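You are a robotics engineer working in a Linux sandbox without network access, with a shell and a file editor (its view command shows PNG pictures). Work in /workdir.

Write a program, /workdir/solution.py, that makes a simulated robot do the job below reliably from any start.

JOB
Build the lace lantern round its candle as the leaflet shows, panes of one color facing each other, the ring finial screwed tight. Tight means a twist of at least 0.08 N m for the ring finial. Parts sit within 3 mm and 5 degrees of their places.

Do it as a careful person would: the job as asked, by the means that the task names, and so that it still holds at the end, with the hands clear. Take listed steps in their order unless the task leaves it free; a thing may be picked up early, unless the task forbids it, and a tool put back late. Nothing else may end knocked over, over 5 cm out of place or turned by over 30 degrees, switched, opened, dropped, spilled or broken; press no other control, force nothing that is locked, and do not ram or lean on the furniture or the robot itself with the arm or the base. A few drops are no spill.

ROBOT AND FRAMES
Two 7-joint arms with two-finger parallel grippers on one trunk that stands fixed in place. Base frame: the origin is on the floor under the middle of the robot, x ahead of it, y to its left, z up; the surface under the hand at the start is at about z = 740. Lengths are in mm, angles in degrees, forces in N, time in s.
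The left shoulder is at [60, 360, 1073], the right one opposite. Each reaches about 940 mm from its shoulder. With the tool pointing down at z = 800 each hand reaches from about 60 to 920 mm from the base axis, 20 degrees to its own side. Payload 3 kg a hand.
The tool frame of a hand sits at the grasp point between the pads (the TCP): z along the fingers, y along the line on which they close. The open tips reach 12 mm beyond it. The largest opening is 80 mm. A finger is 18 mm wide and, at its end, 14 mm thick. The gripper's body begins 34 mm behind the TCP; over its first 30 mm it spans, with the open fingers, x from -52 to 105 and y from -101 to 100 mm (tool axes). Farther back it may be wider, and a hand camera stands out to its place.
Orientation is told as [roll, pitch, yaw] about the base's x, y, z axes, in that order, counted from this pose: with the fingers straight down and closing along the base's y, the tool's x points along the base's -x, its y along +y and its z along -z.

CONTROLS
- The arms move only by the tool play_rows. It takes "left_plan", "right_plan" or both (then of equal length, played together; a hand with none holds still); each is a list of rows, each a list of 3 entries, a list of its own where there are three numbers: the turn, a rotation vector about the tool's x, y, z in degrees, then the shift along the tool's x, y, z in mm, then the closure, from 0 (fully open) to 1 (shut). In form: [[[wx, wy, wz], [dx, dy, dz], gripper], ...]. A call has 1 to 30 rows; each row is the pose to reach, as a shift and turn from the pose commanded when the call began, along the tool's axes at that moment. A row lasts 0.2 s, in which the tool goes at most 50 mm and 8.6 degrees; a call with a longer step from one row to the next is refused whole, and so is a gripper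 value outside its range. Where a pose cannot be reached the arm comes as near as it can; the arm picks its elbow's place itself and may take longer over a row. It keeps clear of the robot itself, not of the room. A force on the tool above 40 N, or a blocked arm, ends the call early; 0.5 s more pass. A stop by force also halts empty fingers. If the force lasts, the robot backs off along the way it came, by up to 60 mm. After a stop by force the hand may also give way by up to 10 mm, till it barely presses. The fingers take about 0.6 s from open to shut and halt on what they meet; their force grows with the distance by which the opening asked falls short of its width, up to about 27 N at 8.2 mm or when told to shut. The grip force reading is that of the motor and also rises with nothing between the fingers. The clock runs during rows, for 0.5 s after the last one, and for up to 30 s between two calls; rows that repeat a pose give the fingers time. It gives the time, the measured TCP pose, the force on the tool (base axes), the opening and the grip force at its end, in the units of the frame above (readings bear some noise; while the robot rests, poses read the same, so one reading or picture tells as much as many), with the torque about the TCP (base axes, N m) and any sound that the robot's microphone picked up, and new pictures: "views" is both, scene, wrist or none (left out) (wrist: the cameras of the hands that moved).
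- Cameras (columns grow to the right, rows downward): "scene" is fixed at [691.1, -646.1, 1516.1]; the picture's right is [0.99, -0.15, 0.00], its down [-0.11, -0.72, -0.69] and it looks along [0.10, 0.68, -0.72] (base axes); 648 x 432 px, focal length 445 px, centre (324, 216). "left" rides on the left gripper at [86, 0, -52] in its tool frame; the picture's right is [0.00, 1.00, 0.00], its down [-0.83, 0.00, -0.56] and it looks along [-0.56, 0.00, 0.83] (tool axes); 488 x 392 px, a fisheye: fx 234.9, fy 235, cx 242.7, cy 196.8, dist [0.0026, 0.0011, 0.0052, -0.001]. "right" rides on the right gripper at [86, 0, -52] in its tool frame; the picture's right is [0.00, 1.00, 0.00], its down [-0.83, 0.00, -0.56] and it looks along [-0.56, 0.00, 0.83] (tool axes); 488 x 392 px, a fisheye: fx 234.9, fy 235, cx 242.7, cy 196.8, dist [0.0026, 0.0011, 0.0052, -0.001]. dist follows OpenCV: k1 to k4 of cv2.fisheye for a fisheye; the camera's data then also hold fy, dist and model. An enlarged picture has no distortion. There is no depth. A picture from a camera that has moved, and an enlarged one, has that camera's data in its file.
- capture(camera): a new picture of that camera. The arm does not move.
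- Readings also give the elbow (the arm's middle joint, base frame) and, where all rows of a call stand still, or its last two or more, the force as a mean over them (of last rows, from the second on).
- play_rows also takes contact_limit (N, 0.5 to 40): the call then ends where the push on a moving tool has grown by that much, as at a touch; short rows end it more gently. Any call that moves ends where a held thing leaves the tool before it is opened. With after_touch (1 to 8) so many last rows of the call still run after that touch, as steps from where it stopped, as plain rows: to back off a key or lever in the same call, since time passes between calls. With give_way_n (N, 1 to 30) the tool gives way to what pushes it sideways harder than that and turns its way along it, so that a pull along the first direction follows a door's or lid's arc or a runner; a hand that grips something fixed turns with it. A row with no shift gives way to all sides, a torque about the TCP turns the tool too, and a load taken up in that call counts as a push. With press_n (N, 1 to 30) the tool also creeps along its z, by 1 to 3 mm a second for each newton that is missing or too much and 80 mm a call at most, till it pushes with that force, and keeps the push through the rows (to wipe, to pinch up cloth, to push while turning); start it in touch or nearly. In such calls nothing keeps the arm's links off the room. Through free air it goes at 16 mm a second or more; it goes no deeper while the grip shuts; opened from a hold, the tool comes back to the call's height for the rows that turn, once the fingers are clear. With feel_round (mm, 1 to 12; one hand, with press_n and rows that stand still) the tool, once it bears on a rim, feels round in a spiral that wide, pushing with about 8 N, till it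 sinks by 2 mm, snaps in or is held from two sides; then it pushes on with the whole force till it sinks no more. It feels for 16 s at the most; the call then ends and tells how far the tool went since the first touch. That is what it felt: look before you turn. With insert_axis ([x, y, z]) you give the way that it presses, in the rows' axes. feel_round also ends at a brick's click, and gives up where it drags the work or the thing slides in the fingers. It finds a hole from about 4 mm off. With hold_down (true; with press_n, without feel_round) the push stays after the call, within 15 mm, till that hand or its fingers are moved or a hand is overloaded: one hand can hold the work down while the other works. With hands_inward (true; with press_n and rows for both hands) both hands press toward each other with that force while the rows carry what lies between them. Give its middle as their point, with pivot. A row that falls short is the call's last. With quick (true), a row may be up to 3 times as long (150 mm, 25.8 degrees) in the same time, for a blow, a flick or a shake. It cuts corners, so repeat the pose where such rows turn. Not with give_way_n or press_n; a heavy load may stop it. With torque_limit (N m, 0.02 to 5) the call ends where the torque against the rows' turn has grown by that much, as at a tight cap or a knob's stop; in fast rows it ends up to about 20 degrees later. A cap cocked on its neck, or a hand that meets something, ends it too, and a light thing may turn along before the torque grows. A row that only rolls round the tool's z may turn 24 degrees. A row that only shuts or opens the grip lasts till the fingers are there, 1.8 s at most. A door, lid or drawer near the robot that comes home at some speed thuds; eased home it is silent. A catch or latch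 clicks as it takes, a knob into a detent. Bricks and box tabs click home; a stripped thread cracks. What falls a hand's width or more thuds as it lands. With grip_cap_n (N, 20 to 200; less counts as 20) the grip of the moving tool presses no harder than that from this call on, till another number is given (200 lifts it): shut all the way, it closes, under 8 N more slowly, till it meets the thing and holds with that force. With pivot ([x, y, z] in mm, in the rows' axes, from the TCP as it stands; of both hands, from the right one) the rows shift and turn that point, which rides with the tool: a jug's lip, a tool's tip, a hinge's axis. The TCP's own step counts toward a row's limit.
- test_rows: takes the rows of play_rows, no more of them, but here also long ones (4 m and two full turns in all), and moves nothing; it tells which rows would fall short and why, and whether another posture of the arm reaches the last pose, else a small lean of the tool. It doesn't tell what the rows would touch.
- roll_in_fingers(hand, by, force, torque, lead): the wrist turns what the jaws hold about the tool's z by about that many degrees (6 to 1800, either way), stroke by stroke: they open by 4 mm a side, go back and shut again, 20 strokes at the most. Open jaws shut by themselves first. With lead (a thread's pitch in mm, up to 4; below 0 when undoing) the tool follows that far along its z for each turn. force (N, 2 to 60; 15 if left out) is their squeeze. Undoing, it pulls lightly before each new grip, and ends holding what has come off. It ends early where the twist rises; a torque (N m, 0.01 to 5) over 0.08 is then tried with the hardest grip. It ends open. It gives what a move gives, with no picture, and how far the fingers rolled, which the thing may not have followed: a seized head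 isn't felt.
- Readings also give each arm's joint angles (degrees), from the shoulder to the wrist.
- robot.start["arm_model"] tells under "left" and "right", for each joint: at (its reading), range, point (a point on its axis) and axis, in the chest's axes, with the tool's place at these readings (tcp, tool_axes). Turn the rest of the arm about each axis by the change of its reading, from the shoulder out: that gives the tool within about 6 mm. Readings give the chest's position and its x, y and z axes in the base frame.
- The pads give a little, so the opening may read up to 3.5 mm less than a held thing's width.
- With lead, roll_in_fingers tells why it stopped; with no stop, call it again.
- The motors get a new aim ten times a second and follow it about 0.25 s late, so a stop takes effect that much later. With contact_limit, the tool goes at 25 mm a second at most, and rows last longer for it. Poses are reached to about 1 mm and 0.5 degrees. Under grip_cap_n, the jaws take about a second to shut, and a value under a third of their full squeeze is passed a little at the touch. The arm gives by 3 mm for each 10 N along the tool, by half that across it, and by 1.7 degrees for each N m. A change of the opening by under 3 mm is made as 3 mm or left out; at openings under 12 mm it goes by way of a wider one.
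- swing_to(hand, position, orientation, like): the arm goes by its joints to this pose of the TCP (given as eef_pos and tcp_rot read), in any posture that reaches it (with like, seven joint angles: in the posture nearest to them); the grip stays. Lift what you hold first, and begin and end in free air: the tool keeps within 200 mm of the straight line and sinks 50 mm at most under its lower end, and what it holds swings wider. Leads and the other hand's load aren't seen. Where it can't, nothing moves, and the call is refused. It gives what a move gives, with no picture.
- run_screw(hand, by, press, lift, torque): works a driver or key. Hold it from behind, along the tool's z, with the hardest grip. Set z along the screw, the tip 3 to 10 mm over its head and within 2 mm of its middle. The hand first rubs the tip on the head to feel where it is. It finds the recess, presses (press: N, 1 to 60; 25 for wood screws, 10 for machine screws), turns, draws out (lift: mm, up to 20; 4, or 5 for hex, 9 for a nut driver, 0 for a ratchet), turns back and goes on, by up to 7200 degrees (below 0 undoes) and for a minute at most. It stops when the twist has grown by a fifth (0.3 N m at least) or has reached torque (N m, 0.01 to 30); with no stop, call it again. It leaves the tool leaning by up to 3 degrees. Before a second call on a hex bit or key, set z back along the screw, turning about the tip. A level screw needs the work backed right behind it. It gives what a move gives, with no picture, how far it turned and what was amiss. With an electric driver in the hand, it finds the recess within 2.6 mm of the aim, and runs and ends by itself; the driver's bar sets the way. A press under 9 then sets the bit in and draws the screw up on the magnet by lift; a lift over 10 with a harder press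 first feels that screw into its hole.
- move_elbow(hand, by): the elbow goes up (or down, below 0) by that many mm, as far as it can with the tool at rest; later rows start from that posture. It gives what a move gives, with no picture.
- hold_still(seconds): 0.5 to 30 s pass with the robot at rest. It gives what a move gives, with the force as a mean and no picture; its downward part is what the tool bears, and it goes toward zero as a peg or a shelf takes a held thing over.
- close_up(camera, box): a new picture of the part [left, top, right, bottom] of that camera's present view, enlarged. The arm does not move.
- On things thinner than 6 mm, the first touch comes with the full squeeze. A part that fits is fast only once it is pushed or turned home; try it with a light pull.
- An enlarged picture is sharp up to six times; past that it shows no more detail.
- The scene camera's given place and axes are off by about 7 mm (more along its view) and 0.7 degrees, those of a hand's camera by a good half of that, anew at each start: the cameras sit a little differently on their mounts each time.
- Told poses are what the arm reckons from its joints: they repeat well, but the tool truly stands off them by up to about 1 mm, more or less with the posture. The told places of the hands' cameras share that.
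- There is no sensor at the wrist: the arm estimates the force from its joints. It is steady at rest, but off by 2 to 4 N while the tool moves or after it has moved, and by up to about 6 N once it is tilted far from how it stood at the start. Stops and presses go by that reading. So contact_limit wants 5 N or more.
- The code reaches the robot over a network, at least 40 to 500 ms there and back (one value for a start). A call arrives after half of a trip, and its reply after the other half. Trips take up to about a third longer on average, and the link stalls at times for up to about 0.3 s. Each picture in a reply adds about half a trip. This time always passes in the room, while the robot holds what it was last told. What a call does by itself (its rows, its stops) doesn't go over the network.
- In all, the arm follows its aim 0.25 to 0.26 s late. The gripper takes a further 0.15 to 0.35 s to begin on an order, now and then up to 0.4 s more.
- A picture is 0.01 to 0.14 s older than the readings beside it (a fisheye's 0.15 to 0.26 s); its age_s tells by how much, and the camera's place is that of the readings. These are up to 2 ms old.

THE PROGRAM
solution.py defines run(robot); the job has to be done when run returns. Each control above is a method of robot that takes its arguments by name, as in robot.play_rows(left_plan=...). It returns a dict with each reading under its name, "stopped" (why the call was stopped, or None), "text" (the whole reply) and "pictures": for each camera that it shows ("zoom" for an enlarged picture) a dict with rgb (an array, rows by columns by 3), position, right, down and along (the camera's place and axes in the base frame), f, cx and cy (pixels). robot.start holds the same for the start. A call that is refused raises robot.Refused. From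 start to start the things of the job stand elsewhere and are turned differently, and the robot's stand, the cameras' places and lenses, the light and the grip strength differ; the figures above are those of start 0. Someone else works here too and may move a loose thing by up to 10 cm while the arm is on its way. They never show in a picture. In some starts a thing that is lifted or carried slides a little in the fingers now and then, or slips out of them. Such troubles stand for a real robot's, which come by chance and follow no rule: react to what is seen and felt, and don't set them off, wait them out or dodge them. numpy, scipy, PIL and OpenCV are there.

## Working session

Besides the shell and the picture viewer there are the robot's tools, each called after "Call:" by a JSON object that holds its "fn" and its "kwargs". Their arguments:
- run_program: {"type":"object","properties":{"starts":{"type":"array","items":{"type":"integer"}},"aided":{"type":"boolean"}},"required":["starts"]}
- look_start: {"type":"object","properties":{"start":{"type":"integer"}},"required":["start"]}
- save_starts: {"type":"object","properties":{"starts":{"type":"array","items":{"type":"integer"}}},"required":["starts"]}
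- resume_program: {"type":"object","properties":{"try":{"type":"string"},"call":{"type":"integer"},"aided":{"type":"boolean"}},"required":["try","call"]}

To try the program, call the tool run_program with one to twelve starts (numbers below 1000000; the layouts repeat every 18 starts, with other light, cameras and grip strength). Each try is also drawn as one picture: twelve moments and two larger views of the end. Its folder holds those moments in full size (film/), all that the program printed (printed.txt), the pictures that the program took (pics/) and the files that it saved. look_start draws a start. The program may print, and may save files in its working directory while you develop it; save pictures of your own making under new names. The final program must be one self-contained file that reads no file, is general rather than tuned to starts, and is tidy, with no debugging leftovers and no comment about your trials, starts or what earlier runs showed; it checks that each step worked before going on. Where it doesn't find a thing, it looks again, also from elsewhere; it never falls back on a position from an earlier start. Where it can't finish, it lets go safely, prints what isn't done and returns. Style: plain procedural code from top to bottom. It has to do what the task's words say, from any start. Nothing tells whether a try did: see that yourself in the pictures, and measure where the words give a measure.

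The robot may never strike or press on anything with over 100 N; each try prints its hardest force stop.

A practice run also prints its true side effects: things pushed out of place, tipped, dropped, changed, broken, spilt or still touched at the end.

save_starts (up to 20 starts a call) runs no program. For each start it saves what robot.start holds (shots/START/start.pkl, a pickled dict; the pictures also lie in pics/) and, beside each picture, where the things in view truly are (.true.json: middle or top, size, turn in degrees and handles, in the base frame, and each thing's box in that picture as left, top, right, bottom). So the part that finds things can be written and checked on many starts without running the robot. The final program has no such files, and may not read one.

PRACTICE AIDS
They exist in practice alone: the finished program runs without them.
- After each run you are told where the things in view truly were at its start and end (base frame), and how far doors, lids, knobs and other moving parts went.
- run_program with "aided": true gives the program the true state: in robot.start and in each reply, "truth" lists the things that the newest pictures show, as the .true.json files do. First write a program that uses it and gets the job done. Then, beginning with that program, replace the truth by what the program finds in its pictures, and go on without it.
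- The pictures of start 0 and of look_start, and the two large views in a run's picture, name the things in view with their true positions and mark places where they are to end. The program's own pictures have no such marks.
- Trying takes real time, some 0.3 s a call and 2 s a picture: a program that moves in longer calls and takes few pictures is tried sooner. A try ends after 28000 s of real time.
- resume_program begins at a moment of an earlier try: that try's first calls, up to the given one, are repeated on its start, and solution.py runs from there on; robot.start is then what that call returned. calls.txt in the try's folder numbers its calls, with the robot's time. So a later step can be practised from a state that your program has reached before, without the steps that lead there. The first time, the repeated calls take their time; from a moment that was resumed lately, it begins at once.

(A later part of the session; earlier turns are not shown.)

Call:
{"fn": "run_program", "kwargs": {"starts": [74,88,73,85,89,72,75,76,77,78,79,80], "aided": true}}

```text
start 74: the program ran to its end; ended at 1071 s after 662 calls; force stops 0; side effects: none; picture: runs/038_start74/film.png
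truly, at the start (base frame, mm): lantern plinth middle [791.0, -119.0, 750.0], turned -111.0 degrees; candle socket middle [879.0, -254.0, 755.0], turned -59.0 degrees; votive candle middle [810.0, 133.0, 764.0], turned -31.0 degrees; grooved post middle [775.0, 226.0, 814.0], turned -84.0 degrees; grooved post middle [723.0, 220.0, 814.0], turned -84.0 degrees; grooved post middle [672.0, 215.0, 814.0], turned -84.0 degrees; grooved post middle [620.0, 209.0, 814.0], turned -84.0 degrees; pink lace pane middle [759.0, -415.0, 799.0], turned -85.0 degrees; teal lace pane middle [707.0, -420.0, 799.0], turned -85.0 degrees; teal lace pane middle [810.0, -410.0, 799.0], turned -85.0 degrees; pink lace pane middle [862.0, -406.0, 799.0], turned -85.0 degrees; crown frame middle [639.0, 34.0, 749.0], turned -74.0 degrees; lantern roof middle [686.0, -275.0, 770.0], turned -86.0 degrees; ring finial middle [603.0, -126.0, 747.0], turned -114.0 degrees; green satin spool middle [514.0, 579.0, 774.0], turned 11.0 degrees; red satin spool middle [525.0, 526.0, 774.0], turned -169.0 degrees
truly, at the end (base frame, mm): lantern plinth middle [649.0, -98.0, 750.0], turned -107.0 degrees; candle socket middle [649.0, -98.0, 761.0], turned 157.0 degrees; votive candle middle [650.0, -99.0, 774.0], turned -123.0 degrees; grooved post middle [677.0, -151.0, 814.0], turned -108.0 degrees; grooved post middle [597.0, -126.0, 814.0], turned -18.0 degrees; grooved post middle [621.0, -46.0, 814.0], turned 162.0 degrees; grooved post middle [701.0, -70.0, 814.0], turned 162.0 degrees; pink lace pane middle [689.0, -111.0, 814.0], turned -107.0 degrees; teal lace pane middle [662.0, -58.0, 814.0], turned -17.0 degrees; teal lace pane middle [636.0, -139.0, 814.0], turned 163.0 degrees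; pink lace pane middle [609.0, -86.0, 814.0], turned -107.0 degrees; crown frame middle [649.0, -98.0, 879.0], turned -17.0 degrees; lantern roof middle [649.0, -98.0, 909.0], turned -17.0 degrees; ring finial middle [649.0, -98.0, 953.0], turned 34.0 degrees; purple satin spool middle [535.0, 473.0, 774.0], turned 11.0 degrees; red satin spool middle [525.0, 526.0, 774.0], turned -169.0 degrees
[91] Setback with the candle: TEST DROP.
[191] Setback with the post 2: TEST DROP.
[325] Setback with the teal 1: TEST DROP.
  hunted teal 1 err [ 0.  -1.   1.4] yaw -7.1 tilt 101.1/101
[368] Setback with the teal 1: the right hand was stopped on its way: it fell short.
[403] Setback with the teal 1: the right hand was stopped on its way: it fell short.
  hunted lantern err [ 0.5 -0.2  0.1] yaw 0.1 tilt 0.0/0
[661] The lantern is built and its finial is tight.

start 88: the program ran to its end; ended at 1365 s after 1013 calls; force stops 0; side effects: none; picture: runs/038_start88/film.png
truly, at the start (base frame, mm): lantern plinth middle [730.0, 21.0, 750.0], turned -48.0 degrees; candle socket middle [844.0, -195.0, 755.0], turned -5.0 degrees; votive candle middle [735.0, 335.0, 764.0], turned -154.0 degrees; grooved post middle [701.0, 259.0, 814.0], turned -73.0 degrees; grooved post middle [652.0, 244.0, 814.0], turned -73.0 degrees; grooved post middle [602.0, 228.0, 814.0], turned -73.0 degrees; grooved post middle [553.0, 212.0, 814.0], turned -73.0 degrees; pink lace pane middle [705.0, -314.0, 799.0], turned -79.0 degrees; teal lace pane middle [654.0, -324.0, 799.0], turned -79.0 degrees; teal lace pane middle [756.0, -304.0, 799.0], turned -79.0 degrees; pink lace pane middle [807.0, -294.0, 799.0], turned -79.0 degrees; crown frame middle [601.0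, 132.0, 749.0], turned -77.0 degrees; lantern roof middle [656.0, -176.0, 770.0], turned -83.0 degrees; ring finial middle [573.0, -59.0, 747.0], turned 126.0 degrees; post stand middle [627.0, 236.0, 751.0], turned 17.0 degrees; pane stand middle [733.0, -309.0, 750.0], turned 11.0 degrees
truly, at the end (base frame, mm): lantern plinth middle [671.0, -33.0, 750.0], turned -92.0 degrees; candle socket middle [671.0, -33.0, 761.0], turned -49.0 degrees; votive candle middle [672.0, -33.0, 774.0], turned -142.0 degrees; grooved post middle [711.0, -76.0, 814.0], turned -92.0 degrees; grooved post middle [714.0, 8.0, 814.0], turned 178.0 degrees; grooved post middle [630.0, 11.0, 814.0], turned 178.0 degrees; grooved post middle [627.0, -73.0, 814.0], turned 178.0 degrees; pink lace pane middle [669.0, -74.0, 814.0], turned -2.0 degrees; teal lace pane middle [629.0, -31.0, 814.0], turned -92.0 degrees; teal lace pane middle [713.0, -34.0, 814.0], turned -92.0 degrees; pink lace pane middle [672.0, 10.0, 814.0], turned -2.0 degrees; crown frame middle [601.0, 132.0, 749.0], turned -77.0 degrees; lantern roof middle [656.0, -176.0, 770.0], turned -83.0 degrees; ring finial middle [720.0, 163.0, 747.0], turned -114.0 degrees; pane stand middle [733.0, -308.0, 750.0], turned 11.0 degrees; lace frill middle [778.0, -553.0, 745.0], turned -79.0 degrees
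[74] Setback with the socket: TEST DROP.
[223] Setback with the post 2: TEST DROP.
[246] Setback with the post 2: the post 2 is not where it should be.
[358] Setback with the teal 0: TEST DROP.
[394] Setback with the teal 0: the fingers met something on their way to the teal 0.
[430] Setback with the teal 0: the fingers met something on their way to the teal 0.
[466] Setback with the teal 0: the fingers met something on their way to the teal 0.
[524] Setback with the teal 0: the fingers met something on their way to the teal 0.
[558] Setback with the teal 0: the fingers met something on their way to the teal 0.
[576] Setback with the teal 0: the teal 0 is not where it should be.
[599] Setback with the teal 0: the fingers met something on their way to the teal 0.
[649] Setback with the teal 0: the teal 0 has moved.
[673] Setback with the teal 0: the hands did not get to their lookouts.
[707] Setback with the teal 0: the fingers met something on their way to the teal 0.
[745] Setback with the teal 0: the fingers met something on their way to the teal 0.
  hunted teal 0 err [0.8 0.8 0. ] yaw -1.8 tilt 13.6/14
[824] Setback with the frame: no hand gets at the frame.
[843] Setback with the frame: the hands did not get to their lookouts.
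  hunted lantern err [ 0.3  0.7 -0.6] yaw -0.1 tilt 0.0/0
[864] Setback with the frame: no hand gets at the frame.
  hunted lantern err [ 0.2  0.5 -0.6] yaw -0.1 tilt 0.1/0
[885] Setback with the frame: no hand gets at the frame.
  hunted lantern err [ 0.3  0.3 -0.6] yaw -0.1 tilt 0.1/0
[906] Setback with the frame: no hand gets at the frame.
  hunted lantern err [ 0.1  0.6 -0.5] yaw -0.0 tilt 0.1/0
[927] Setback with the frame: no hand gets at the frame.
  hunted lantern err [ 0.4  0.5 -0.3] yaw -0.1 tilt 0.1/0
[948] Setback with the frame: no hand gets at the frame.
  hunted lantern err [ 0.2  0.6 -0.4] yaw -0.1 tilt 0.1/0
[969] Setback with the frame: no hand gets at the frame.
  hunted lantern err [-0.   0.2 -0.5] yaw -0.1 tilt 0.1/0
[990] Setback with the frame: no hand gets at the frame.
  hunted lantern err [ 0.2  0.5 -0.6] yaw -0.1 tilt 0.1/0
[1011] Setback with the frame: no hand gets at the frame.
[1011] Stopped: no way on with the frame. Not fitted: frame, roof, finial.

start 73: the program ran to its end; ended at 676 s after 500 calls; force stops 2, the hardest at 58 N; side effects: ln post3 on the floor; picture: runs/038_start73/film.png
truly, at the start (base frame, mm): lantern plinth middle [782.0, -78.0, 750.0], turned -79.0 degrees; candle socket middle [847.0, -219.0, 755.0], turned -72.0 degrees; votive candle middle [900.0, 195.0, 764.0], turned 59.0 degrees; grooved post middle [705.0, 131.0, 814.0], turned -111.0 degrees; grooved post middle [656.0, 149.0, 814.0], turned -111.0 degrees; grooved post middle [608.0, 168.0, 814.0], turned -111.0 degrees; grooved post middle [559.0, 187.0, 814.0], turned -111.0 degrees; pink lace pane middle [743.0, -420.0, 799.0], turned -77.0 degrees; teal lace pane middle [692.0, -431.0, 799.0], turned -77.0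 degrees; teal lace pane middle [794.0, -408.0, 799.0], turned -77.0 degrees; pink lace pane middle [844.0, -396.0, 799.0], turned -77.0 degrees; crown frame middle [639.0, 34.0, 749.0], turned -74.0 degrees; lantern roof middle [692.0, -282.0, 770.0], turned -83.0 degrees; ring finial middle [812.0, 114.0, 747.0], turned -16.0 degrees; post stand middle [632.0, 159.0, 751.0], turned -21.0 degrees; pane stand middle [771.0, -413.0, 750.0], turned 13.0 degrees
truly, at the end (base frame, mm): lantern plinth middle [648.0, -102.0, 750.0], turned -78.0 degrees; candle socket middle [648.0, -102.0, 761.0], turned 34.0 degrees; votive candle middle [648.0, -102.0, 774.0], turned 7.0 degrees; grooved post middle [680.0, -52.0, 814.0], turned 11.0 degrees; grooved post middle [598.0, -70.0, 814.0], turned -169.0 degrees; grooved post middle [615.0, -152.0, 814.0], turned 12.0 degrees; grooved post middle [344.0, 129.0, 9.0], turned -42.0 degrees; pink lace pane middle [743.0, -420.0, 799.0], turned -77.0 degrees; teal lace pane middle [692.0, -431.0, 799.0], turned -77.0 degrees; teal lace pane middle [794.0, -408.0, 799.0], turned -77.0 degrees; pink lace pane middle [844.0, -396.0, 799.0], turned -77.0 degrees; crown frame middle [639.0, 34.0, 749.0], turned -74.0 degrees; lantern roof middle [692.0, -282.0, 770.0], turned -83.0 degrees; ring finial middle [812.0, 114.0, 747.0], turned -16.0 degrees; purple satin spool middle [535.0, 473.0, 774.0], turned 11.0 degrees; pane stand middle [771.0, -413.0, 750.0], turned 13.0 degrees
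[53] Setback with the socket: TEST DROP.
[165] Setback with the post 1: the left hand was stopped on its way: stopped in row 5 (left hand): the held thing left the tool; the commanded pose is now t
[252] Setback with the post 3: TEST DROP.
[256] Setback with the post 3: the hands did not get to their lookouts.
[260] Setback with the post 3: the hands did not get to their lookouts.
  hunted post 3 err [-39.4 257.2  -0.5] yaw -32.8 tilt 0.9/0
[312] Setback with the post 3: the post 3 is not where it should be.
  hunted post 3 err [404.7 155.4 -34.7] yaw -4.6 tilt 64.8/0
[362] Setback with the post 3: no hand gets at the post 3.
  hunted post 3 err [252.6 158.2 -41.6] yaw -9.0 tilt 107.4/0
[412] Setback with the post 3: no hand gets at the post 3.
[442] Setback with the post 3: no hand gets at the post 3.
[470] Setback with the post 3: no hand gets at the post 3.
[484] Setback with the post 3: no hand gets at the post 3.
[498] Setback with the post 3: no hand gets at the post 3.
[498] Stopped: no way on with the post 3. Not fitted: post 3, teal 0, pink 0, teal 1, pink 1, frame, roof, finial.

start 85: the program ran to its end; ended at 1210 s after 586 calls; force stops 0; side effects: none; picture: runs/038_start85/film.png
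truly, at the start (base frame, mm): lantern plinth middle [742.0, 91.0, 750.0], turned -103.0 degrees; candle socket middle [886.0, -106.0, 755.0], turned 14.0 degrees; votive candle middle [568.0, 38.0, 764.0], turned -126.0 degrees; grooved post middle [722.0, 376.0, 814.0], turned -77.0 degrees; grooved post middle [672.0, 364.0, 814.0], turned -77.0 degrees; grooved post middle [621.0, 352.0, 814.0], turned -77.0 degrees; grooved post middle [571.0, 339.0, 814.0], turned -77.0 degrees; pink lace pane middle [751.0, -220.0, 799.0], turned -92.0 degrees; teal lace pane middle [699.0, -219.0, 799.0], turned -92.0 degrees; teal lace pane middle [803.0, -222.0, 799.0], turned -92.0 degrees; pink lace pane middle [855.0, -223.0, 799.0], turned -92.0 degrees; crown frame middle [603.0, 210.0, 749.0], turned -74.0 degrees; lantern roof middle [654.0, -88.0, 770.0], turned -88.0 degrees; ring finial middle [831.0, -34.0, 747.0], turned 100.0 degrees; post stand middle [647.0, 358.0, 751.0], turned 13.0 degrees; pane stand middle [779.0, -221.0, 750.0], turned -2.0 degrees
truly, at the end (base frame, mm): lantern plinth middle [665.0, 53.0, 750.0], turned 6.0 degrees; candle socket middle [664.0, 52.0, 761.0], turned 173.0 degrees; votive candle middle [665.0, 52.0, 774.0], turned 159.0 degrees; grooved post middle [618.0, 90.0, 814.0], turned -174.0 degrees; grooved post middle [711.0, 16.0, 814.0], turned -174.0 degrees; grooved post middle [702.0, 99.0, 814.0], turned -174.0 degrees; grooved post middle [628.0, 6.0, 814.0], turned -174.0 degrees; pink lace pane middle [623.0, 48.0, 814.0], turned 97.0 degrees; teal lace pane middle [659.0, 94.0, 814.0], turned 7.0 degrees; teal lace pane middle [802.0, -15.0, 742.0], turned 15.0 degrees; pink lace pane middle [706.0, 57.0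, 814.0], turned 96.0 degrees; crown frame middle [603.0, 210.0, 749.0], turned -74.0 degrees; lantern roof middle [781.0, 180.0, 770.0], turned -59.0 degrees; ring finial middle [638.0, -99.0, 747.0], turned -143.0 degrees; post stand middle [647.0, 358.0, 751.0], turned 13.0 degrees; leaf pair middle [702.0, -550.0, 745.0], turned -84.0 degrees
[72] Setback with the socket: TEST DROP.
[226] Setback with the post 1: TEST DROP.
  hunted post 1 err [-0.2  0.3 -2.6] yaw -0.0 tilt 90.0/90
[366] Setback with the pink 0: TEST DROP.
  hunted pink 0 err [ 2.7  2.  -3.1] yaw 1.2 tilt 32.6/33
[426] Setback with the teal 1: the teal 1 is not where it should be.
  hunted teal 1 err [-0.4  0.7  0.6] yaw -0.9 tilt 90.0/90
[480] Setback with the teal 1: no hand gets at the teal 1.
  hunted lantern err [-0.3 -0.  -1.1] yaw 0.1 tilt 0.0/0
[504] Setback with the teal 1: no hand gets at the teal 1.
[514] Setback with the teal 1: no hand gets at the teal 1.
[524] Setback with the teal 1: no hand gets at the teal 1.
[534] Setback with the teal 1: no hand gets at the teal 1.
[544] Setback with the teal 1: no hand gets at the teal 1.
[554] Setback with the teal 1: no hand gets at the teal 1.
[564] Setback with the teal 1: no hand gets at the teal 1.
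[574] Setback with the teal 1: no hand gets at the teal 1.
[584] Setback with the teal 1: no hand gets at the teal 1.
[584] Stopped: no way on with the teal 1. Not fitted: teal 1, frame, roof, finial.

start 89: the program ran to its end; ended at 813 s after 400 calls; force stops 0; side effects: none; picture: runs/038_start89/film.png
truly, at the start (base frame, mm): lantern plinth middle [755.0, 26.0, 750.0], turned -65.0 degrees; candle socket middle [854.0, -84.0, 755.0], turned 31.0 degrees; votive candle middle [598.0, 45.0, 764.0], turned 2.0 degrees; grooved post middle [776.0, 378.0, 814.0], turned -79.0 degrees; grooved post middle [725.0, 368.0, 814.0], turned -79.0 degrees; grooved post middle [674.0, 358.0, 814.0], turned -79.0 degrees; grooved post middle [623.0, 348.0, 814.0], turned -79.0 degrees; pink lace pane middle [762.0, -273.0, 799.0], turned -78.0 degrees; teal lace pane middle [711.0, -284.0, 799.0], turned -78.0 degrees; teal lace pane middle [813.0, -263.0, 799.0], turned -78.0 degrees; pink lace pane middle [863.0, -252.0, 799.0], turned -78.0 degrees; crown frame middle [639.0, 175.0, 749.0], turned -74.0 degrees; lantern roof middle [692.0, -141.0, 770.0], turned -83.0 degrees; ring finial middle [637.0, -22.0, 747.0], turned 89.0 degrees; green satin spool middle [514.0, 720.0, 774.0], turned 11.0 degrees; red satin spool middle [525.0, 667.0, 774.0], turned -169.0 degrees
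truly, at the end (base frame, mm): lantern plinth middle [696.0, 4.0, 750.0], turned -96.0 degrees; candle socket middle [696.0, 3.0, 761.0], turned -14.0 degrees; votive candle middle [696.0, 3.0, 774.0], turned -87.0 degrees; grooved post middle [734.0, -42.0, 814.0], turned -96.0 degrees; grooved post middle [742.0, 41.0, 814.0], turned 174.0 degrees; grooved post middle [658.0, 50.0, 814.0], turned 174.0 degrees; grooved post middle [650.0, -34.0, 814.0], turned 174.0 degrees; pink lace pane middle [760.0, -274.0, 799.0], turned -78.0 degrees; teal lace pane middle [692.0, -38.0, 814.0], turned -6.0 degrees; teal lace pane middle [775.0, -278.0, 812.0], turned -78.0 degrees; pink lace pane middle [655.0, 8.0, 814.0], turned 84.0 degrees; crown frame middle [639.0, 175.0, 749.0], turned -74.0 degrees; lantern roof middle [692.0, -141.0, 770.0], turned -83.0 degrees; ring finial middle [761.0, 158.0, 747.0], turned 27.0 degrees; post stand middle [700.0, 363.0, 751.0], turned 11.0 degrees; leaf pair middle [737.0, -585.0, 745.0], turned -84.0 degrees
[180] Setback with the post 3: TEST DROP.
[272] Setback with the teal 1: TEST DROP.
  hunted teal 1 err [-1.5  0.1 -0.2] yaw -0.8 tilt 18.3/19
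[307] Setback with the teal 1: no hand gets at the teal 1.
[321] Setback with the teal 1: no hand gets at the teal 1.
[332] Setback with the teal 1: no hand gets at the teal 1.
[343] Setback with the pink 1: no hand gets at the pink 1.
[354] Setback with the pink 1: no hand gets at the pink 1.
[365] Setback with the pink 1: no hand gets at the pink 1.
[376] Setback with the pink 1: no hand gets at the pink 1.
[387] Setback with the teal 1: no hand gets at the teal 1.
[398] Setback with the teal 1: no hand gets at the teal 1.
[398] Stopped: no way on with the teal 1. Not fitted: teal 1, pink 1, frame, roof, finial.

start 72: the program ran to its end; ended at 1094 s after 633 calls; force stops 0; side effects: none; picture: runs/038_start72/film.png
truly, at the start (base frame, mm): lantern plinth middle [769.0, -31.0, 750.0], turned -68.0 degrees; candle socket middle [878.0, -217.0, 755.0], turned -27.0 degrees; votive candle middle [789.0, 136.0, 764.0], turned 160.0 degrees; grooved post middle [796.0, 253.0, 814.0], turned -89.0 degrees; grooved post middle [744.0, 252.0, 814.0], turned -89.0 degrees; grooved post middle [692.0, 251.0, 814.0], turned -89.0 degrees; grooved post middle [640.0, 250.0, 814.0], turned -89.0 degrees; pink lace pane middle [765.0, -337.0, 799.0], turned -104.0 degrees; teal lace pane middle [715.0, -325.0, 799.0], turned -104.0 degrees; teal lace pane middle [816.0, -349.0, 799.0], turned -104.0 degrees; pink lace pane middle [866.0, -362.0, 799.0], turned -104.0 degrees; crown frame middle [639.0, 104.0, 749.0], turned -74.0 degrees; lantern roof middle [686.0, -206.0, 770.0], turned -82.0 degrees; ring finial middle [607.0, -38.0, 747.0], turned -113.0 degrees; post stand middle [718.0, 252.0, 751.0], turned 1.0 degrees; pane stand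 middle [793.0, -344.0, 750.0], turned -14.0 degrees
truly, at the end (base frame, mm): lantern plinth middle [654.0, -51.0, 750.0], turned -112.0 degrees; candle socket middle [654.0, -52.0, 761.0], turned -130.0 degrees; votive candle middle [654.0, -52.0, 774.0], turned 96.0 degrees; grooved post middle [678.0, -106.0, 814.0], turned -112.0 degrees; grooved post middle [709.0, -28.0, 814.0], turned -22.0 degrees; grooved post middle [631.0, 3.0, 814.0], turned 157.0 degrees; grooved post middle [600.0, -75.0, 814.0], turned 158.0 degrees; pink lace pane middle [694.0, -67.0, 814.0], turned 68.0 degrees; teal lace pane middle [638.0, -90.0, 814.0], turned 158.0 degrees; teal lace pane middle [670.0, -12.0, 814.0], turned -22.0 degrees; pink lace pane middle [615.0, -35.0, 814.0], turned 68.0 degrees; crown frame middle [655.0, -51.0, 879.0], turned -22.0 degrees; lantern roof middle [655.0, -51.0, 909.0], turned -113.0 degrees; ring finial middle [655.0, -51.0, 953.0], turned 57.0 degrees; purple satin spool middle [535.0, 544.0, 774.0], turned 11.0 degrees; pane stand middle [793.0, -344.0, 750.0], turned -14.0 degrees
[152] Setback with the post 2: TEST DROP.
  hunted post 2 err [-0.2 -0.1 -1.8] yaw 16.5 tilt 89.8/90
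[271] Setback with the teal 0: TEST DROP.
  hunted teal 0 err [ 0.8  1.  -0.3] yaw 0.1 tilt 101.0/101
[381] Setback with the teal 1: the right hand was stopped on its way: stopped in row 5 (right hand): the held thing left the tool; the commanded pose is now
[469] Setback with the roof: TEST DROP.
[632] The lantern is built and its finial is tight.

start 75: the program ran to its end; ended at 1052 s after 647 calls; force stops 0; side effects: none; picture: runs/038_start75/film.png
truly, at the start (base frame, mm): lantern plinth middle [767.0, -117.0, 750.0], turned -47.0 degrees; candle socket middle [851.0, -227.0, 755.0], turned 78.0 degrees; votive candle middle [792.0, 133.0, 764.0], turned 34.0 degrees; grooved post middle [735.0, 186.0, 814.0], turned -65.0 degrees; grooved post middle [688.0, 164.0, 814.0], turned -65.0 degrees; grooved post middle [640.0, 142.0, 814.0], turned -65.0 degrees; grooved post middle [593.0, 120.0, 814.0], turned -65.0 degrees; pink lace pane middle [783.0, -421.0, 799.0], turned -54.0 degrees; teal lace pane middle [741.0, -451.0, 799.0], turned -54.0 degrees; teal lace pane middle [825.0, -390.0, 799.0], turned -54.0 degrees; pink lace pane middle [867.0, -359.0, 799.0], turned -54.0 degrees; crown frame middle [663.0, 42.0, 749.0], turned -43.0 degrees; lantern roof middle [693.0, -276.0, 770.0], turned -63.0 degrees; ring finial middle [610.0, -173.0, 747.0], turned -22.0 degrees; post stand middle [664.0, 153.0, 751.0], turned 25.0 degrees; purple satin spool middle [535.0, 473.0, 774.0], turned 11.0 degrees
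truly, at the end (base frame, mm): lantern plinth middle [647.0, -118.0, 750.0], turned 12.0 degrees; candle socket middle [647.0, -119.0, 761.0], turned 175.0 degrees; votive candle middle [648.0, -119.0, 774.0], turned 0.0 degrees; grooved post middle [697.0, -150.0, 814.0], turned 103.0 degrees; grooved post middle [597.0, -86.0, 814.0], turned -168.0 degrees; grooved post middle [615.0, -168.0, 814.0], turned 13.0 degrees; grooved post middle [679.0, -68.0, 814.0], turned -168.0 degrees; pink lace pane middle [689.0, -109.0, 814.0], turned -78.0 degrees; teal lace pane middle [638.0, -77.0, 814.0], turned 13.0 degrees; teal lace pane middle [824.0, -391.0, 799.0], turned -54.0 degrees; pink lace pane middle [843.0, -369.0, 806.0], turned -54.0 degrees; crown frame middle [663.0, 42.0, 749.0], turned -43.0 degrees; lantern roof middle [799.0, -200.0, 770.0], turned -63.0 degrees; ring finial middle [803.0, 61.0, 747.0], turned 99.0 degrees; purple satin spool middle [535.0, 473.0, 774.0], turned 11.0 degrees; red satin spool middle [525.0, 526.0, 774.0], turned -169.0 degrees
[86] Setback with the socket: TEST DROP.
[192] Setback with the post 1: TEST DROP.
  hunted post 1 err [ 1.1 -0.2 -1.3] yaw -29.3 tilt 97.6/99
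[338] Setback with the pink 0: TEST DROP.
  hunted pink 0 err [-0.5  1.2 -0.3] yaw -0.4 tilt 32.8/33
[375] Setback with the pink 0: the pink 0 is not where it should be.
[450] Setback with the pink 0: no hand gets at the pink 0.
[466] Setback with the pink 0: the pink 0 is not where it should be.
[502] Setback with the pink 0: the pink 0 is not where it should be.
[518] Setback with the pink 0: the pink 0 is not where it should be.
[533] Setback with the pink 0: the pink 0 is not where it should be.
[549] Setback with the pink 0: the pink 0 is not where it should be.
[565] Setback with the pink 0: the pink 0 is not where it should be.
[580] Setback with the pink 0: the pink 0 is not where it should be.
[596] Setback with the pink 0: the pink 0 is not where it should be.
[612] Setback with the pink 0: the pink 0 is not where it should be.
[627] Setback with the pink 0: the pink 0 is not where it should be.
[643] Setback with the pink 0: the pink 0 is not where it should be.
[643] Stopped: no way on with the pink 0. Not fitted: pink 0, teal 1, frame, roof, finial.

start 76: the program ran to its end; ended at 1453 s after 921 calls; force stops 0; side effects: none; picture: runs/038_start76/film.png
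truly, at the start (base frame, mm): lantern plinth middle [800.0, -132.0, 750.0], turned -97.0 degrees; candle socket middle [874.0, -278.0, 755.0], turned 177.0 degrees; votive candle middle [790.0, 99.0, 764.0], turned 23.0 degrees; grooved post middle [754.0, 195.0, 814.0], turned -85.0 degrees; grooved post middle [702.0, 190.0, 814.0], turned -85.0 degrees; grooved post middle [650.0, 186.0, 814.0], turned -85.0 degrees; grooved post middle [598.0, 181.0, 814.0], turned -85.0 degrees; pink lace pane middle [754.0, -419.0, 799.0], turned -82.0 degrees; teal lace pane middle [703.0, -425.0, 799.0], turned -82.0 degrees; teal lace pane middle [806.0, -412.0, 799.0], turned -82.0 degrees; pink lace pane middle [858.0, -405.0, 799.0], turned -82.0 degrees; crown frame middle [635.0, 57.0, 749.0], turned -57.0 degrees; lantern roof middle [686.0, -256.0, 770.0], turned -88.0 degrees; ring finial middle [632.0, -142.0, 747.0], turned 64.0 degrees; post stand middle [676.0, 188.0, 751.0], turned 5.0 degrees; purple satin spool middle [535.0, 473.0, 774.0], turned 11.0 degrees
truly, at the end (base frame, mm): lantern plinth middle [648.0, -100.0, 750.0], turned -97.0 degrees; candle socket middle [648.0, -101.0, 761.0], turned 78.0 degrees; votive candle middle [649.0, -100.0, 774.0], turned 129.0 degrees; grooved post middle [684.0, -147.0, 814.0], turned -98.0 degrees; grooved post middle [601.0, -137.0, 814.0], turned 172.0 degrees; grooved post middle [695.0, -64.0, 814.0], turned 172.0 degrees; grooved post middle [612.0, -53.0, 814.0], turned -8.0 degrees; pink lace pane middle [690.0, -106.0, 814.0], turned -97.0 degrees; teal lace pane middle [654.0, -58.0, 814.0], turned -7.0 degrees; teal lace pane middle [643.0, -142.0, 814.0], turned -7.0 degrees; pink lace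 pane middle [606.0, -95.0, 814.0], turned 83.0 degrees; crown frame middle [648.0, -100.0, 879.0], turned -8.0 degrees; lantern roof middle [648.0, -100.0, 909.0], turned -98.0 degrees; ring finial middle [648.0, -100.0, 953.0], turned 81.0 degrees; purple satin spool middle [535.0, 473.0, 774.0], turned 11.0 degrees; red satin spool middle [525.0, 526.0, 774.0], turned -169.0 degrees
[89] Setback with the candle: TEST DROP.
[150] Setback with the post 0: TEST DROP.
  hunted post 0 err [-0.5  1.2 13.2] yaw -0.5 tilt 106.5/107
[193] Setback with the post 0: the post 0 is not where it should be.
[229] Setback with the post 0: the right hand was stopped on its way: it fell short.
[265] Setback with the post 0: the post 0 is not where it should be.
[316] Setback with the post 0: the post 0 has moved.
  hunted post 0 err [-0.8  0.7 13. ] yaw 4.0 tilt 106.4/107
[361] Setback with the post 0: the post 0 has moved.
[504] Setback with the pink 0: TEST DROP.
  hunted pink 0 err [-2.3  1.2  2.3] yaw -2.0 tilt 32.2/33
[541] Setback with the pink 0: the pink 0 is not where it should be.
  hunted pink 0 err [-3.8 -1.   1.7] yaw -2.1 tilt 32.6/33
[637] Setback with the pink 0: no hand gets at the pink 0.
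  hunted pink 0 err [ 1.1  0.8 -4.4] yaw -2.8 tilt 32.5/33
[674] Setback with the pink 0: the pink 0 is not where it should be.
[920] The lantern is built and its finial is tight.

start 77: the program ran to its end; ended at 1258 s after 646 calls; force stops 1, the hardest at 40 N; side effects: none; picture: runs/038_start77/film.png
truly, at the start (base frame, mm): lantern plinth middle [780.0, 19.0, 750.0], turned -44.0 degrees; candle socket middle [922.0, -137.0, 755.0], turned 11.0 degrees; votive candle middle [786.0, 236.0, 764.0], turned -64.0 degrees; grooved post middle [749.0, 353.0, 814.0], turned -84.0 degrees; grooved post middle [697.0, 348.0, 814.0], turned -84.0 degrees; grooved post middle [645.0, 342.0, 814.0], turned -84.0 degrees; grooved post middle [593.0, 337.0, 814.0], turned -84.0 degrees; pink lace pane middle [811.0, -268.0, 799.0], turned -111.0 degrees; teal lace pane middle [762.0, -249.0, 799.0], turned -111.0 degrees; teal lace pane middle [859.0, -287.0, 799.0], turned -111.0 degrees; pink lace pane middle [908.0, -305.0, 799.0], turned -111.0 degrees; crown frame middle [647.0, 168.0, 749.0], turned -96.0 degrees; lantern roof middle [701.0, -84.0, 770.0], turned -46.0 degrees; ring finial middle [611.0, -30.0, 747.0], turned -93.0 degrees; green satin spool middle [514.0, 720.0, 774.0], turned 11.0 degrees; red satin spool middle [525.0, 667.0, 774.0], turned -169.0 degrees
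truly, at the end (base frame, mm): lantern plinth middle [689.0, 11.0, 750.0], turned -156.0 degrees; candle socket middle [689.0, 10.0, 761.0], turned 44.0 degrees; votive candle middle [689.0, 11.0, 774.0], turned 146.0 degrees; grooved post middle [744.0, -11.0, 814.0], turned 24.0 degrees; grooved post middle [633.0, 32.0, 814.0], turned -157.0 degrees; grooved post middle [667.0, -45.0, 814.0], turned 24.0 degrees; grooved post middle [710.0, 66.0, 814.0], turned -156.0 degrees; pink lace pane middle [650.0, -7.0, 814.0], turned 114.0 degrees; teal lace pane middle [706.0, -28.0, 814.0], turned -156.0 degrees; teal lace pane middle [672.0, 49.0, 814.0], turned -156.0 degrees; pink lace pane middle [819.0, -139.0, 742.0], turned -113.0 degrees; crown frame middle [647.0, 168.0, 749.0], turned -96.0 degrees; lantern roof middle [679.0, -140.0, 770.0], turned -77.0 degrees; ring finial middle [680.0, -260.0, 747.0], turned 116.0 degrees; post stand middle [671.0, 345.0, 751.0], turned 6.0 degrees; leaf pair middle [737.0, -585.0, 745.0], turned -84.0 degrees
[64] Setback with the plinth: TEST DROP.
[213] Setback with the post 1: TEST DROP.
  hunted post 1 err [-1.4 -0.6  0.1] yaw -2.4 tilt 90.0/90
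[358] Setback with the pink 0: TEST DROP.
  hunted pink 0 err [-0.7 -0.7  0.8] yaw 8.5 tilt 90.1/90
[447] Setback with the pink 0: no hand gets at the pink 0.
  hunted lantern err [-2.1 -0.8 -0.8] yaw 0.1 tilt 0.0/0
[471] Setback with the pink 0: no hand gets at the pink 0.
[493] Setback with the pink 0: no hand gets at the pink 0.
[512] Setback with the pink 0: the hands did not get to their lookouts.
[534] Setback with the pink 0: no hand gets at the pink 0.
[556] Setback with the pink 0: no hand gets at the pink 0.
[578] Setback with the pink 0: no hand gets at the pink 0.
[600] Setback with the pink 0: no hand gets at the pink 0.
[622] Setback with the pink 0: no hand gets at the pink 0.
[644] Setback with the pink 0: no hand gets at the pink 0.
[644] Stopped: no way on with the pink 0. Not fitted: pink 0, frame, roof, finial.

start 78: the program ran to its end; ended at 2393 s after 1017 calls; force stops 0; side effects: none; picture: runs/038_start78/film.png
truly, at the start (base frame, mm): lantern plinth middle [752.0, -44.0, 750.0], turned -67.0 degrees; candle socket middle [838.0, -146.0, 755.0], turned -66.0 degrees; votive candle middle [780.0, 257.0, 764.0], turned 169.0 degrees; grooved post middle [734.0, 190.0, 814.0], turned -102.0 degrees; grooved post middle [683.0, 201.0, 814.0], turned -102.0 degrees; grooved post middle [632.0, 211.0, 814.0], turned -102.0 degrees; grooved post middle [581.0, 222.0, 814.0], turned -102.0 degrees; pink lace pane middle [793.0, -327.0, 799.0], turned -104.0 degrees; teal lace pane middle [742.0, -314.0, 799.0], turned -104.0 degrees; teal lace pane middle [843.0, -339.0, 799.0], turned -104.0 degrees; pink lace pane middle [894.0, -351.0, 799.0], turned -104.0 degrees; crown frame middle [639.0, 104.0, 749.0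], turned -74.0 degrees; lantern roof middle [672.0, -175.0, 770.0], turned -49.0 degrees; ring finial middle [794.0, 130.0, 747.0], turned -122.0 degrees; post stand middle [657.0, 206.0, 751.0], turned -12.0 degrees; purple satin spool middle [535.0, 544.0, 774.0], turned 11.0 degrees
truly, at the end (base frame, mm): lantern plinth middle [655.0, -37.0, 750.0], turned -162.0 degrees; candle socket middle [655.0, -37.0, 761.0], turned 160.0 degrees; votive candle middle [655.0, -36.0, 774.0], turned -140.0 degrees; grooved post middle [682.0, 16.0, 814.0], turned 17.0 degrees; grooved post middle [602.0, -10.0, 814.0], turned -162.0 degrees; grooved post middle [629.0, -90.0, 814.0], turned -72.0 degrees; grooved post middle [708.0, -63.0, 814.0], turned 20.0 degrees; pink lace pane middle [695.0, -23.0, 814.0], turned 108.0 degrees; teal lace pane middle [642.0, 3.0, 814.0], turned 18.0 degrees; teal lace pane middle [669.0, -77.0, 814.0], turned -162.0 degrees; pink lace pane middle [901.0, -352.0, 762.0], turned -104.0 degrees; crown frame middle [639.0, 104.0, 749.0], turned -74.0 degrees; lantern roof middle [780.0, -160.0, 770.0], turned -21.0 degrees; ring finial middle [794.0, 130.0, 747.0], turned -122.0 degrees; purple satin spool middle [535.0, 544.0, 774.0], turned 11.0 degrees; red satin spool middle [525.0, 597.0, 774.0], turned -169.0 degrees
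[133] Setback with the post 2: TEST DROP.
  hunted post 2 err [ 0.3  0.  -1.7] yaw 9.1 tilt 91.8/92
[212] Setback with the post 3: the left hand was stopped on its way: stopped in row 5 (left hand): the held thing left the tool; the commanded pose is now t
[266] Setback with the teal 0: the right hand was stopped on its way: stopped in row 5 (right hand): the held thing left the tool; the commanded pose is now
[311] Setback with the pink 0: TEST DROP.
  hunted pink 0 err [ 0.5 -0.8  0.3] yaw 20.4 tilt 91.1/90
[387] Setback with the pink 0: no hand gets at the pink 0.
[460] Setback with the pink 0: no hand gets at the pink 0.
[533] Setback with the pink 0: no hand gets at the pink 0.
[555] Setback with the pink 0: the roof is not where it should be.
  hunted roof err [-0.1  0.2  1. ] yaw -0.6 tilt 0.0/0
[651] Setback with the pink 0: no hand gets at the pink 0.
[724] Setback with the pink 0: no hand gets at the pink 0.
[797] Setback with the pink 0: no hand gets at the pink 0.
[870] Setback with the pink 0: no hand gets at the pink 0.
[943] Setback with the pink 0: no hand gets at the pink 0.
[1015] Setback with the pink 0: no hand gets at the pink 0.
[1015] Stopped: no way on with the pink 0. Not fitted: pink 0, frame, roof, finial.

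start 79: the program ran to its end; ended at 989 s after 479 calls; force stops 0; side effects: none; picture: runs/038_start79/film.png
truly, at the start (base frame, mm): lantern plinth middle [758.0, -46.0, 750.0], turned -61.0 degrees; candle socket middle [822.0, -157.0, 755.0], turned -50.0 degrees; votive candle middle [823.0, 190.0, 764.0], turned 42.0 degrees; grooved post middle [733.0, 261.0, 814.0], turned -114.0 degrees; grooved post middle [686.0, 282.0, 814.0], turned -114.0 degrees; grooved post middle [638.0, 304.0, 814.0], turned -114.0 degrees; grooved post middle [591.0, 325.0, 814.0], turned -114.0 degrees; pink lace pane middle [741.0, -350.0, 799.0], turned -79.0 degrees; teal lace pane middle [690.0, -360.0, 799.0], turned -79.0 degrees; teal lace pane middle [792.0, -340.0, 799.0], turned -79.0 degrees; pink lace pane middle [843.0, -330.0, 799.0], turned -79.0 degrees; crown frame middle [652.0, 80.0, 749.0], turned -51.0 degrees; lantern roof middle [692.0, -211.0, 770.0], turned -83.0 degrees; ring finial middle [596.0, -26.0, 747.0], turned -48.0 degrees; post stand middle [662.0, 293.0, 751.0], turned -24.0 degrees; purple satin spool middle [535.0, 544.0, 774.0], turned 11.0 degrees
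truly, at the end (base frame, mm): lantern plinth middle [651.0, -82.0, 750.0], turned 11.0 degrees; candle socket middle [651.0, -82.0, 761.0], turned 31.0 degrees; votive candle middle [824.0, 204.0, 764.0], turned 41.0 degrees; grooved post middle [733.0, 261.0, 814.0], turned -114.0 degrees; grooved post middle [686.0, 282.0, 814.0], turned -114.0 degrees; grooved post middle [638.0, 304.0, 814.0], turned -113.0 degrees; grooved post middle [591.0, 325.0, 814.0], turned -114.0 degrees; pink lace pane middle [741.0, -350.0, 799.0], turned -79.0 degrees; teal lace pane middle [690.0, -360.0, 799.0], turned -79.0 degrees; teal lace pane middle [792.0, -340.0, 799.0], turned -79.0 degrees; pink lace pane middle [843.0, -330.0, 799.0], turned -79.0 degrees; crown frame middle [640.0, 60.0, 749.0], turned 10.0 degrees; lantern roof middle [692.0, -211.0, 770.0], turned -83.0 degrees; ring finial middle [579.0, 156.0, 747.0], turned -20.0 degrees; purple satin spool middle [535.0, 544.0, 774.0], turned 11.0 degrees; pane stand middle [769.0, -344.0, 750.0], turned 11.0 degrees
[99] Setback with the candle: TEST DROP.
  hunted candle err [-0.1  1.1  0. ] yaw -39.5 tilt 179.9/0
[142] Setback with the candle: no hand gets at the candle.
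[162] Setback with the candle: no hand gets at the candle.
[241] Setback with the candle: no hand gets at the candle.
[321] Setback with the candle: no hand gets at the candle.
[341] Setback with the candle: no hand gets at the candle.
[421] Setback with the candle: no hand gets at the candle.
[441] Setback with the candle: no hand gets at the candle.
[459] Setback with the candle: no hand gets at the candle.
[477] Setback with the candle: no hand gets at the candle.
[477] Stopped: no way on with the candle. Not fitted: candle, post 0, post 1, post 2, post 3, teal 0, pink 0, teal 1, pink 1, frame, roof, finial.

start 80: the program ran to its end; ended at 838 s after 514 calls; force stops 0; side effects: none; picture: runs/038_start80/film.png
truly, at the start (base frame, mm): lantern plinth middle [756.0, 1.0, 750.0], turned -102.0 degrees; candle socket middle [814.0, -153.0, 755.0], turned -50.0 degrees; votive candle middle [757.0, 220.0, 764.0], turned 76.0 degrees; grooved post middle [725.0, 343.0, 814.0], turned -71.0 degrees; grooved post middle [675.0, 327.0, 814.0], turned -71.0 degrees; grooved post middle [626.0, 310.0, 814.0], turned -71.0 degrees; grooved post middle [577.0, 293.0, 814.0], turned -71.0 degrees; pink lace pane middle [705.0, -314.0, 799.0], turned -79.0 degrees; teal lace pane middle [654.0, -324.0, 799.0], turned -79.0 degrees; teal lace pane middle [756.0, -304.0, 799.0], turned -79.0 degrees; pink lace pane middle [807.0, -294.0, 799.0], turned -79.0 degrees; crown frame middle [610.0, 148.0, 749.0], turned -85.0 degrees; lantern roof middle [627.0, -116.0, 770.0], turned 23.0 degrees; ring finial middle [581.0, -14.0, 747.0], turned -25.0 degrees; post stand middle [651.0, 318.0, 751.0], turned 19.0 degrees; pane stand middle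 [733.0, -309.0, 750.0], turned 11.0 degrees
truly, at the end (base frame, mm): lantern plinth middle [663.0, 16.0, 750.0], turned -83.0 degrees; candle socket middle [663.0, 16.0, 761.0], turned 66.0 degrees; votive candle middle [663.0, 16.0, 774.0], turned -29.0 degrees; grooved post middle [700.0, 62.0, 814.0], turned -173.0 degrees; grooved post middle [616.0, 53.0, 814.0], turned -173.0 degrees; grooved post middle [709.0, -21.0, 814.0], turned -174.0 degrees; grooved post middle [625.0, -31.0, 814.0], turned -173.0 degrees; pink lace pane middle [621.0, 12.0, 814.0], turned -83.0 degrees; teal lace pane middle [658.0, 58.0, 814.0], turned 6.0 degrees; teal lace pane middle [739.0, -221.0, 788.0], turned 101.0 degrees; pink lace pane middle [704.0, 20.0, 814.0], turned -83.0 degrees; crown frame middle [610.0, 148.0, 749.0], turned -85.0 degrees; lantern roof middle [627.0, -116.0, 770.0], turned 23.0 degrees; ring finial middle [720.0, 136.0, 747.0], turned 2.0 degrees; post stand middle [651.0, 318.0, 751.0], turned 19.0 degrees; pane stand middle [733.0, -309.0, 750.0], turned 11.0 degrees
[193] Setback with the post 3: TEST DROP.
  hunted post 3 err [-1.4  0.9  1. ] yaw 0.2 tilt 100.4/100
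[313] Setback with the teal 1: TEST DROP.
  hunted teal 1 err [-0.4 -0.1  0.7] yaw -5.4 tilt 104.1/104
[367] Setback with the teal 1: no hand gets at the teal 1.
[384] Setback with the teal 1: no hand gets at the teal 1.
[400] Setback with the teal 1: no hand gets at the teal 1.
[416] Setback with the teal 1: no hand gets at the teal 1.
[432] Setback with the teal 1: no hand gets at the teal 1.
[448] Setback with the teal 1: no hand gets at the teal 1.
[464] Setback with the teal 1: no hand gets at the teal 1.
[480] Setback with the teal 1: no hand gets at the teal 1.
[496] Setback with the teal 1: no hand gets at the teal 1.
[512] Setback with the teal 1: no hand gets at the teal 1.
[512] Stopped: no way on with the teal 1. Not fitted: teal 1, frame, roof, finial.
```

```bash
cd /workdir; grep -l "left the tool" runs/*/log.txt | while read f; do echo "$f"; grep -B4 "STOP.*left the tool" $f | grep -E "took|STOP|== grip|photo|held" | cut -c1-170; done 2>/dev/null | tail -70
```

```text
runs/029_start14/log.txt
[340 607s]  photo 106 sight r f 1381 track [-0.2 -0.2  0.3  0.1  0.1 -0.1]
[344 613s]   STOP play_rows stopped in row 5 (right hand): the held thing left the tool; the commanded pose is now the measured one [] [[-0.4, -1.1, 1.3], [1.3, 0.7, -2.3
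runs/033_start37/log.txt
[294 543s]  photo 93 sight l f 973 track [-0.2 -0.4  0.5 -0.2  0.   0.2]
[298 548s]   STOP play_rows stopped in row 3 (left hand): the held thing left the tool; the commanded pose is now the measured one [] [[-1.9, 1.7, 1.8], [0.5, 0.4, -0.4]]
[311 569s]  photo 99 sight l f 979 track [ 0.5 -1.2 -0.4 -0.1  0.1 -0. ]
[315 575s]   STOP play_rows stopped in row 3 (left hand): the held thing left the tool; the commanded pose is now the measured one [] [[-0.1, 2.3, 0.7], [-0.5, -1.1, -0.5
[328 595s]  photo 105 sight l f 989 track [ 0.4 -0.   0.1 -0.2  0.1 -0.1]
[332 601s]   STOP play_rows stopped in row 3 (left hand): the held thing left the tool; the commanded pose is now the measured one [] [[-3.8, 2.2, 1.9], [0.3, -0.3, -0.3]
runs/033_start39/log.txt
[45 109s]  photo 29 sight l f 1453 track [ 0.3 -0.3 -0.5 -0.2  0.1  0.3]
[49 114s]   STOP play_rows stopped in row 5 (left hand): the held thing left the tool; the commanded pose is now the measured one [] [[0.5, 0.0, -2.8], [-0.1, 1.0, -0.5]]
[116 219s]  photo 62 sight r f 1008 track [ 0.  -0.   0.5 -0.  -0.3 -0.1]
[120 225s]   STOP play_rows stopped in row 3 (right hand): the held thing left the tool; the commanded pose is now the measured one [] [[0.2, -0.5, -1.0], [-0.3, -0.5, -1
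[226 363s]  photo 103 sight l f 693 track [-0.1 -0.3 -0.1  0.3 -0.2  0.1]
[230 369s]   STOP play_rows stopped in row 5 (left hand): the held thing left the tool; the commanded pose is now the measured one [] [[0.6, 0.3, -2.3], [0.9, 0.2, 0.2]]
runs/033_start46/log.txt
[254 562s]   took teal 1 right lean 3 spare 60
[255 564s]   STOP play_rows stopped in row 5 (right hand): the held thing left the tool; the commanded pose is now the measured one [] [[-0.6, 1.3, 0.7], [0.9, 1.2, 0.1]]
runs/033_start51/log.txt
[137 262s]   took post 1 left lean 1 spare 224
[138 263s]   STOP play_rows stopped in row 4 (left hand): the held thing left the tool; the commanded pose is now the measured one [] [[0.1, -1.8, -0.3], [-0.6, -0.2, 0.4
runs/038_start72/log.txt
[377 674s]  photo 139 sight r f 557 track [ 0.8 -0.2 -0.6  0.  -0.1  0.1]
[381 680s]   STOP play_rows stopped in row 5 (right hand): the held thing left the tool; the commanded pose is now the measured one [] [[1.5, -0.4, 1.0], [-0.5, 1.4, 0.2]
runs/038_start73/log.txt
[161 240s]  photo 71 sight l f 714 track [ 0.7 -0.5 -0.  -0.3 -0.2  0.1]
[165 246s]   STOP play_rows stopped in row 5 (left hand): the held thing left the tool; the commanded pose is now the measured one [] [[-0.5, -0.1, 0.7], [0.6, 1.4, 0.7]]
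runs/038_start78/log.txt
[208 327s]  photo 82 sight l f 631 track [ 0.2 -0.3 -0.1 -0.1 -0.1  0.2]
[212 333s]   STOP play_rows stopped in row 5 (left hand): the held thing left the tool; the commanded pose is now the measured one [] [[-0.4, -0.3, 0.0], [-0.7, -1.0, -0.
[262 402s]  photo 104 sight r f 543 track [ 0.4 -0.2  0.3 -0.4 -0.   0.1]
[266 409s]   STOP play_rows stopped in row 5 (right hand): the held thing left the tool; the commanded pose is now the measured one [] [[-1.0, -1.3, 0.1], [0.4, -1.5, -2.
```

```bash
cd /workdir; sed -n '/^\[2[34][0-9] /,/^\[27[0-9] /p' runs/038_start73/log.txt | cut -c1-260 | head -60; sed -n 248,264p runs/038_start73/calls.txt | cut -c1-250
```

```text
[230 324s]  photo 102 line_up l f 231 track [ 0.6 -1.5  1.8 -0.   0.3 -0. ]
[230 324s]   held post 2 0.96 change [-0.8  0.   0.6  0.   0.1 -0.1] err [ 0.1 -1.2 -2.9] yaw 0.4 tilt 0.4/0
[230 324s]   lantern 0.82 [ 646.   -101.56  739.09] 12.7 err [-2.   0.4 -0.9] yaw 0.7 tilt 0.0/0
[230 324s]   seat 0.99 [-0.1 -0.2 -1.1  0.   0.  -0.1] part off [ 0.1 -0.1 38.1  0.   0.4 -0.3]
[232 326s]  photo 103 line_up l f 288 track [ 0.4  0.7  0.8  0.1 -0.1  0.3]
[233 326s]  photo 104 line_up l f 1474 track [-0.1 -0.   0.  -0.   0.   0. ]
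[233 326s]   held post 2 0.96 change [ 0.1  0.1 -0.   0.   0.   0. ] err [-0.4 -1.3 -2.8] yaw 0.3 tilt 0.2/0
[233 326s]   lantern 0.82 [ 647.28 -102.27  738.92] 12.3 err [-0.7 -0.3 -1.1] yaw 0.3 tilt 0.0/0
[233 326s]   seat 1.0 [-0.1 -0.2 -1.   0.   0.  -0.1] part off [-0.8 -0.4 18.4 -0.1 -0.1  0.1]
[236 331s]   feel left 1.1 F [-1.1, -0.9, 0.6]
[237 333s]   feel left 0.3 F [-0.7, -0.4, 1.4]
[238 334s]   jaws left 30 -> 29.8
[240 336s]  photo 105 see_seated l f 320 track [ 0.1 -0.2 -1.1  0.1 -0.1 -0.1]
[240 336s]   lantern 0.9 [ 647.27 -102.03  738.69] 12.3 err [-0.7 -0.  -1.3] yaw 0.3 tilt 0.0/0
[240 336s]   seated 0.94 [-0.3 -0.7 -0.4 -0.2  0.1  0.1] err [-0.2  0.1 -1.7] yaw 0.4 tilt 0.3/0
[240 336s] ===== post 3 real 665
[240 336s] == grip post 3 right on part [ -0.   0. 128.   0. 180.   0.] width 18
[243 348s]  photo 106 sight r f 780 track [ 1.4 -0.   0.1  0.   0.1  0. ]
[243 348s]   refine post 3 share 0.94 sure 0.93 moved [0.5 0.3] err [-0.8 -0.4 -0.8] yaw -0.2 tilt 0.3/0
[245 350s]  photo 107 sight r f 735 track [-0.5  0.4  0.2 -0.  -0.   0.3]
[245 350s]   refine post 3 share 0.98 sure 0.96 moved [1.1 0.9] err [-0.4  0.2 -0.5] yaw -0.8 tilt 0.9/0
[247 353s]   feel left 1.0 F [1.4, 1.2, 2.1]
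[248 354s]   jaws right 0 -> 17.7
[249 356s]   took post 3 right lean 1 spare 68
[251 359s]   STOP play_rows None ['heard: thud'] [[-1.0, -1.5, 1.6], [0.8, 1.0, 0.8]]
[252 360s]   jaws right 0 -> 0.0
[252 360s] PRINT Setback with the post 3: TEST DROP.
[252 360s] RECOVER post 3
[252 360s] ===== mishap real 686
[256 367s]   STOP play_rows stopped in row 7 (left hand): the force on the tool passed its limit at 58 N (the readings are from after the stop) (hand on the other arm); the commanded pose is now the measured one [] [[0.3, -0.2, -0.1], [1.4, 0.1, 0.1]]
[256 367s]   TROUBLE in recover the hands did not get to their lookouts
[256 367s] PRINT Setback with the post 3: the hands did not get to their lookouts.
[256 367s] RECOVER post 3
[256 367s] ===== mishap real 690
[257 368s]   jaws right 12.0 -> 12.1
[260 371s]   STOP play_rows stopped in row 4 (left hand): the force on the tool passed its limit at 43 N (the readings are from after the stop) (hand on the other arm); the commanded pose is now the measured one [] [[0.2, 0.9, 2.0], [0.2, 2.2, 1.5]]
[260 371s]   TROUBLE in recover the hands did not get to their lookouts
[260 371s] PRINT Setback with the post 3: the hands did not get to their lookouts.
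[260 371s] RECOVER None
[260 371s] ===== mishap real 693
[264 377s]  photo 108 wide_views l f 286 track [ 1.  -0.4  0.1 -0.1 -0.3  0.7]
[265 377s]  photo 109 wide_views r f 289 track [ 1.  -1.2 -1.4  0.2  0.6 -0. ]
[266 377s]  photo 110 weigh r f 841 track [-0.   0.1 -0.   0.  -0.  -0. ]
[266 377s]   refine lantern share 0.88 sure 0.83 moved [0.9 0.3] err [-1.6  0.3 -1.3] yaw 0.0 tilt 0.0/0
[267 377s]  photo 111 weigh l f 968 track [-0.  0. -0.  0. -0. -0.]
[267 377s]   refine frame share 1.0 sure 1.0 moved [0.5 0. ] err [-1.3 -1.5 -2. ] yaw 0.1 tilt 0.0/0
[268 377s]  photo 112 weigh r f 1385 track [-0.  0. -0. -0. -0. -0.]
[268 377s]   refine roof share 0.89 sure 0.89 moved [0.4 0.1] err [-1.4 -0.1 -0.8] yaw -0.0 tilt 0.0/0
[269 377s]  photo 113 weigh l f 1699 track [ 0. -0. -0.  0. -0. -0.]
[269 377s]   refine finial share 0.72 sure 0.7 moved [0.4 0.4] err [-2.4  1.3  3.8] yaw -1.0 tilt 102.5/104
[270 377s]  photo 114 weigh l f 1450 track [ 0. -0.  0. -0.  0.  0.]
248 354.5 s play_rows
249 356.1 s play_rows
250 356.9 s play_rows
251 359.3 s play_rows
252 360.5 s play_rows
253 362.5 s play_rows
254 363.3 s play_rows
255 364.1 s play_rows
256 367.1 s play_rows
257 368.3 s play_rows
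258 369.1 s play_rows
259 369.9 s play_rows
260 371.3 s play_rows
261 372.1 s play_rows
262 372.9 s play_rows
263 377.4 s play_rows
264 377.5 s close_up
```

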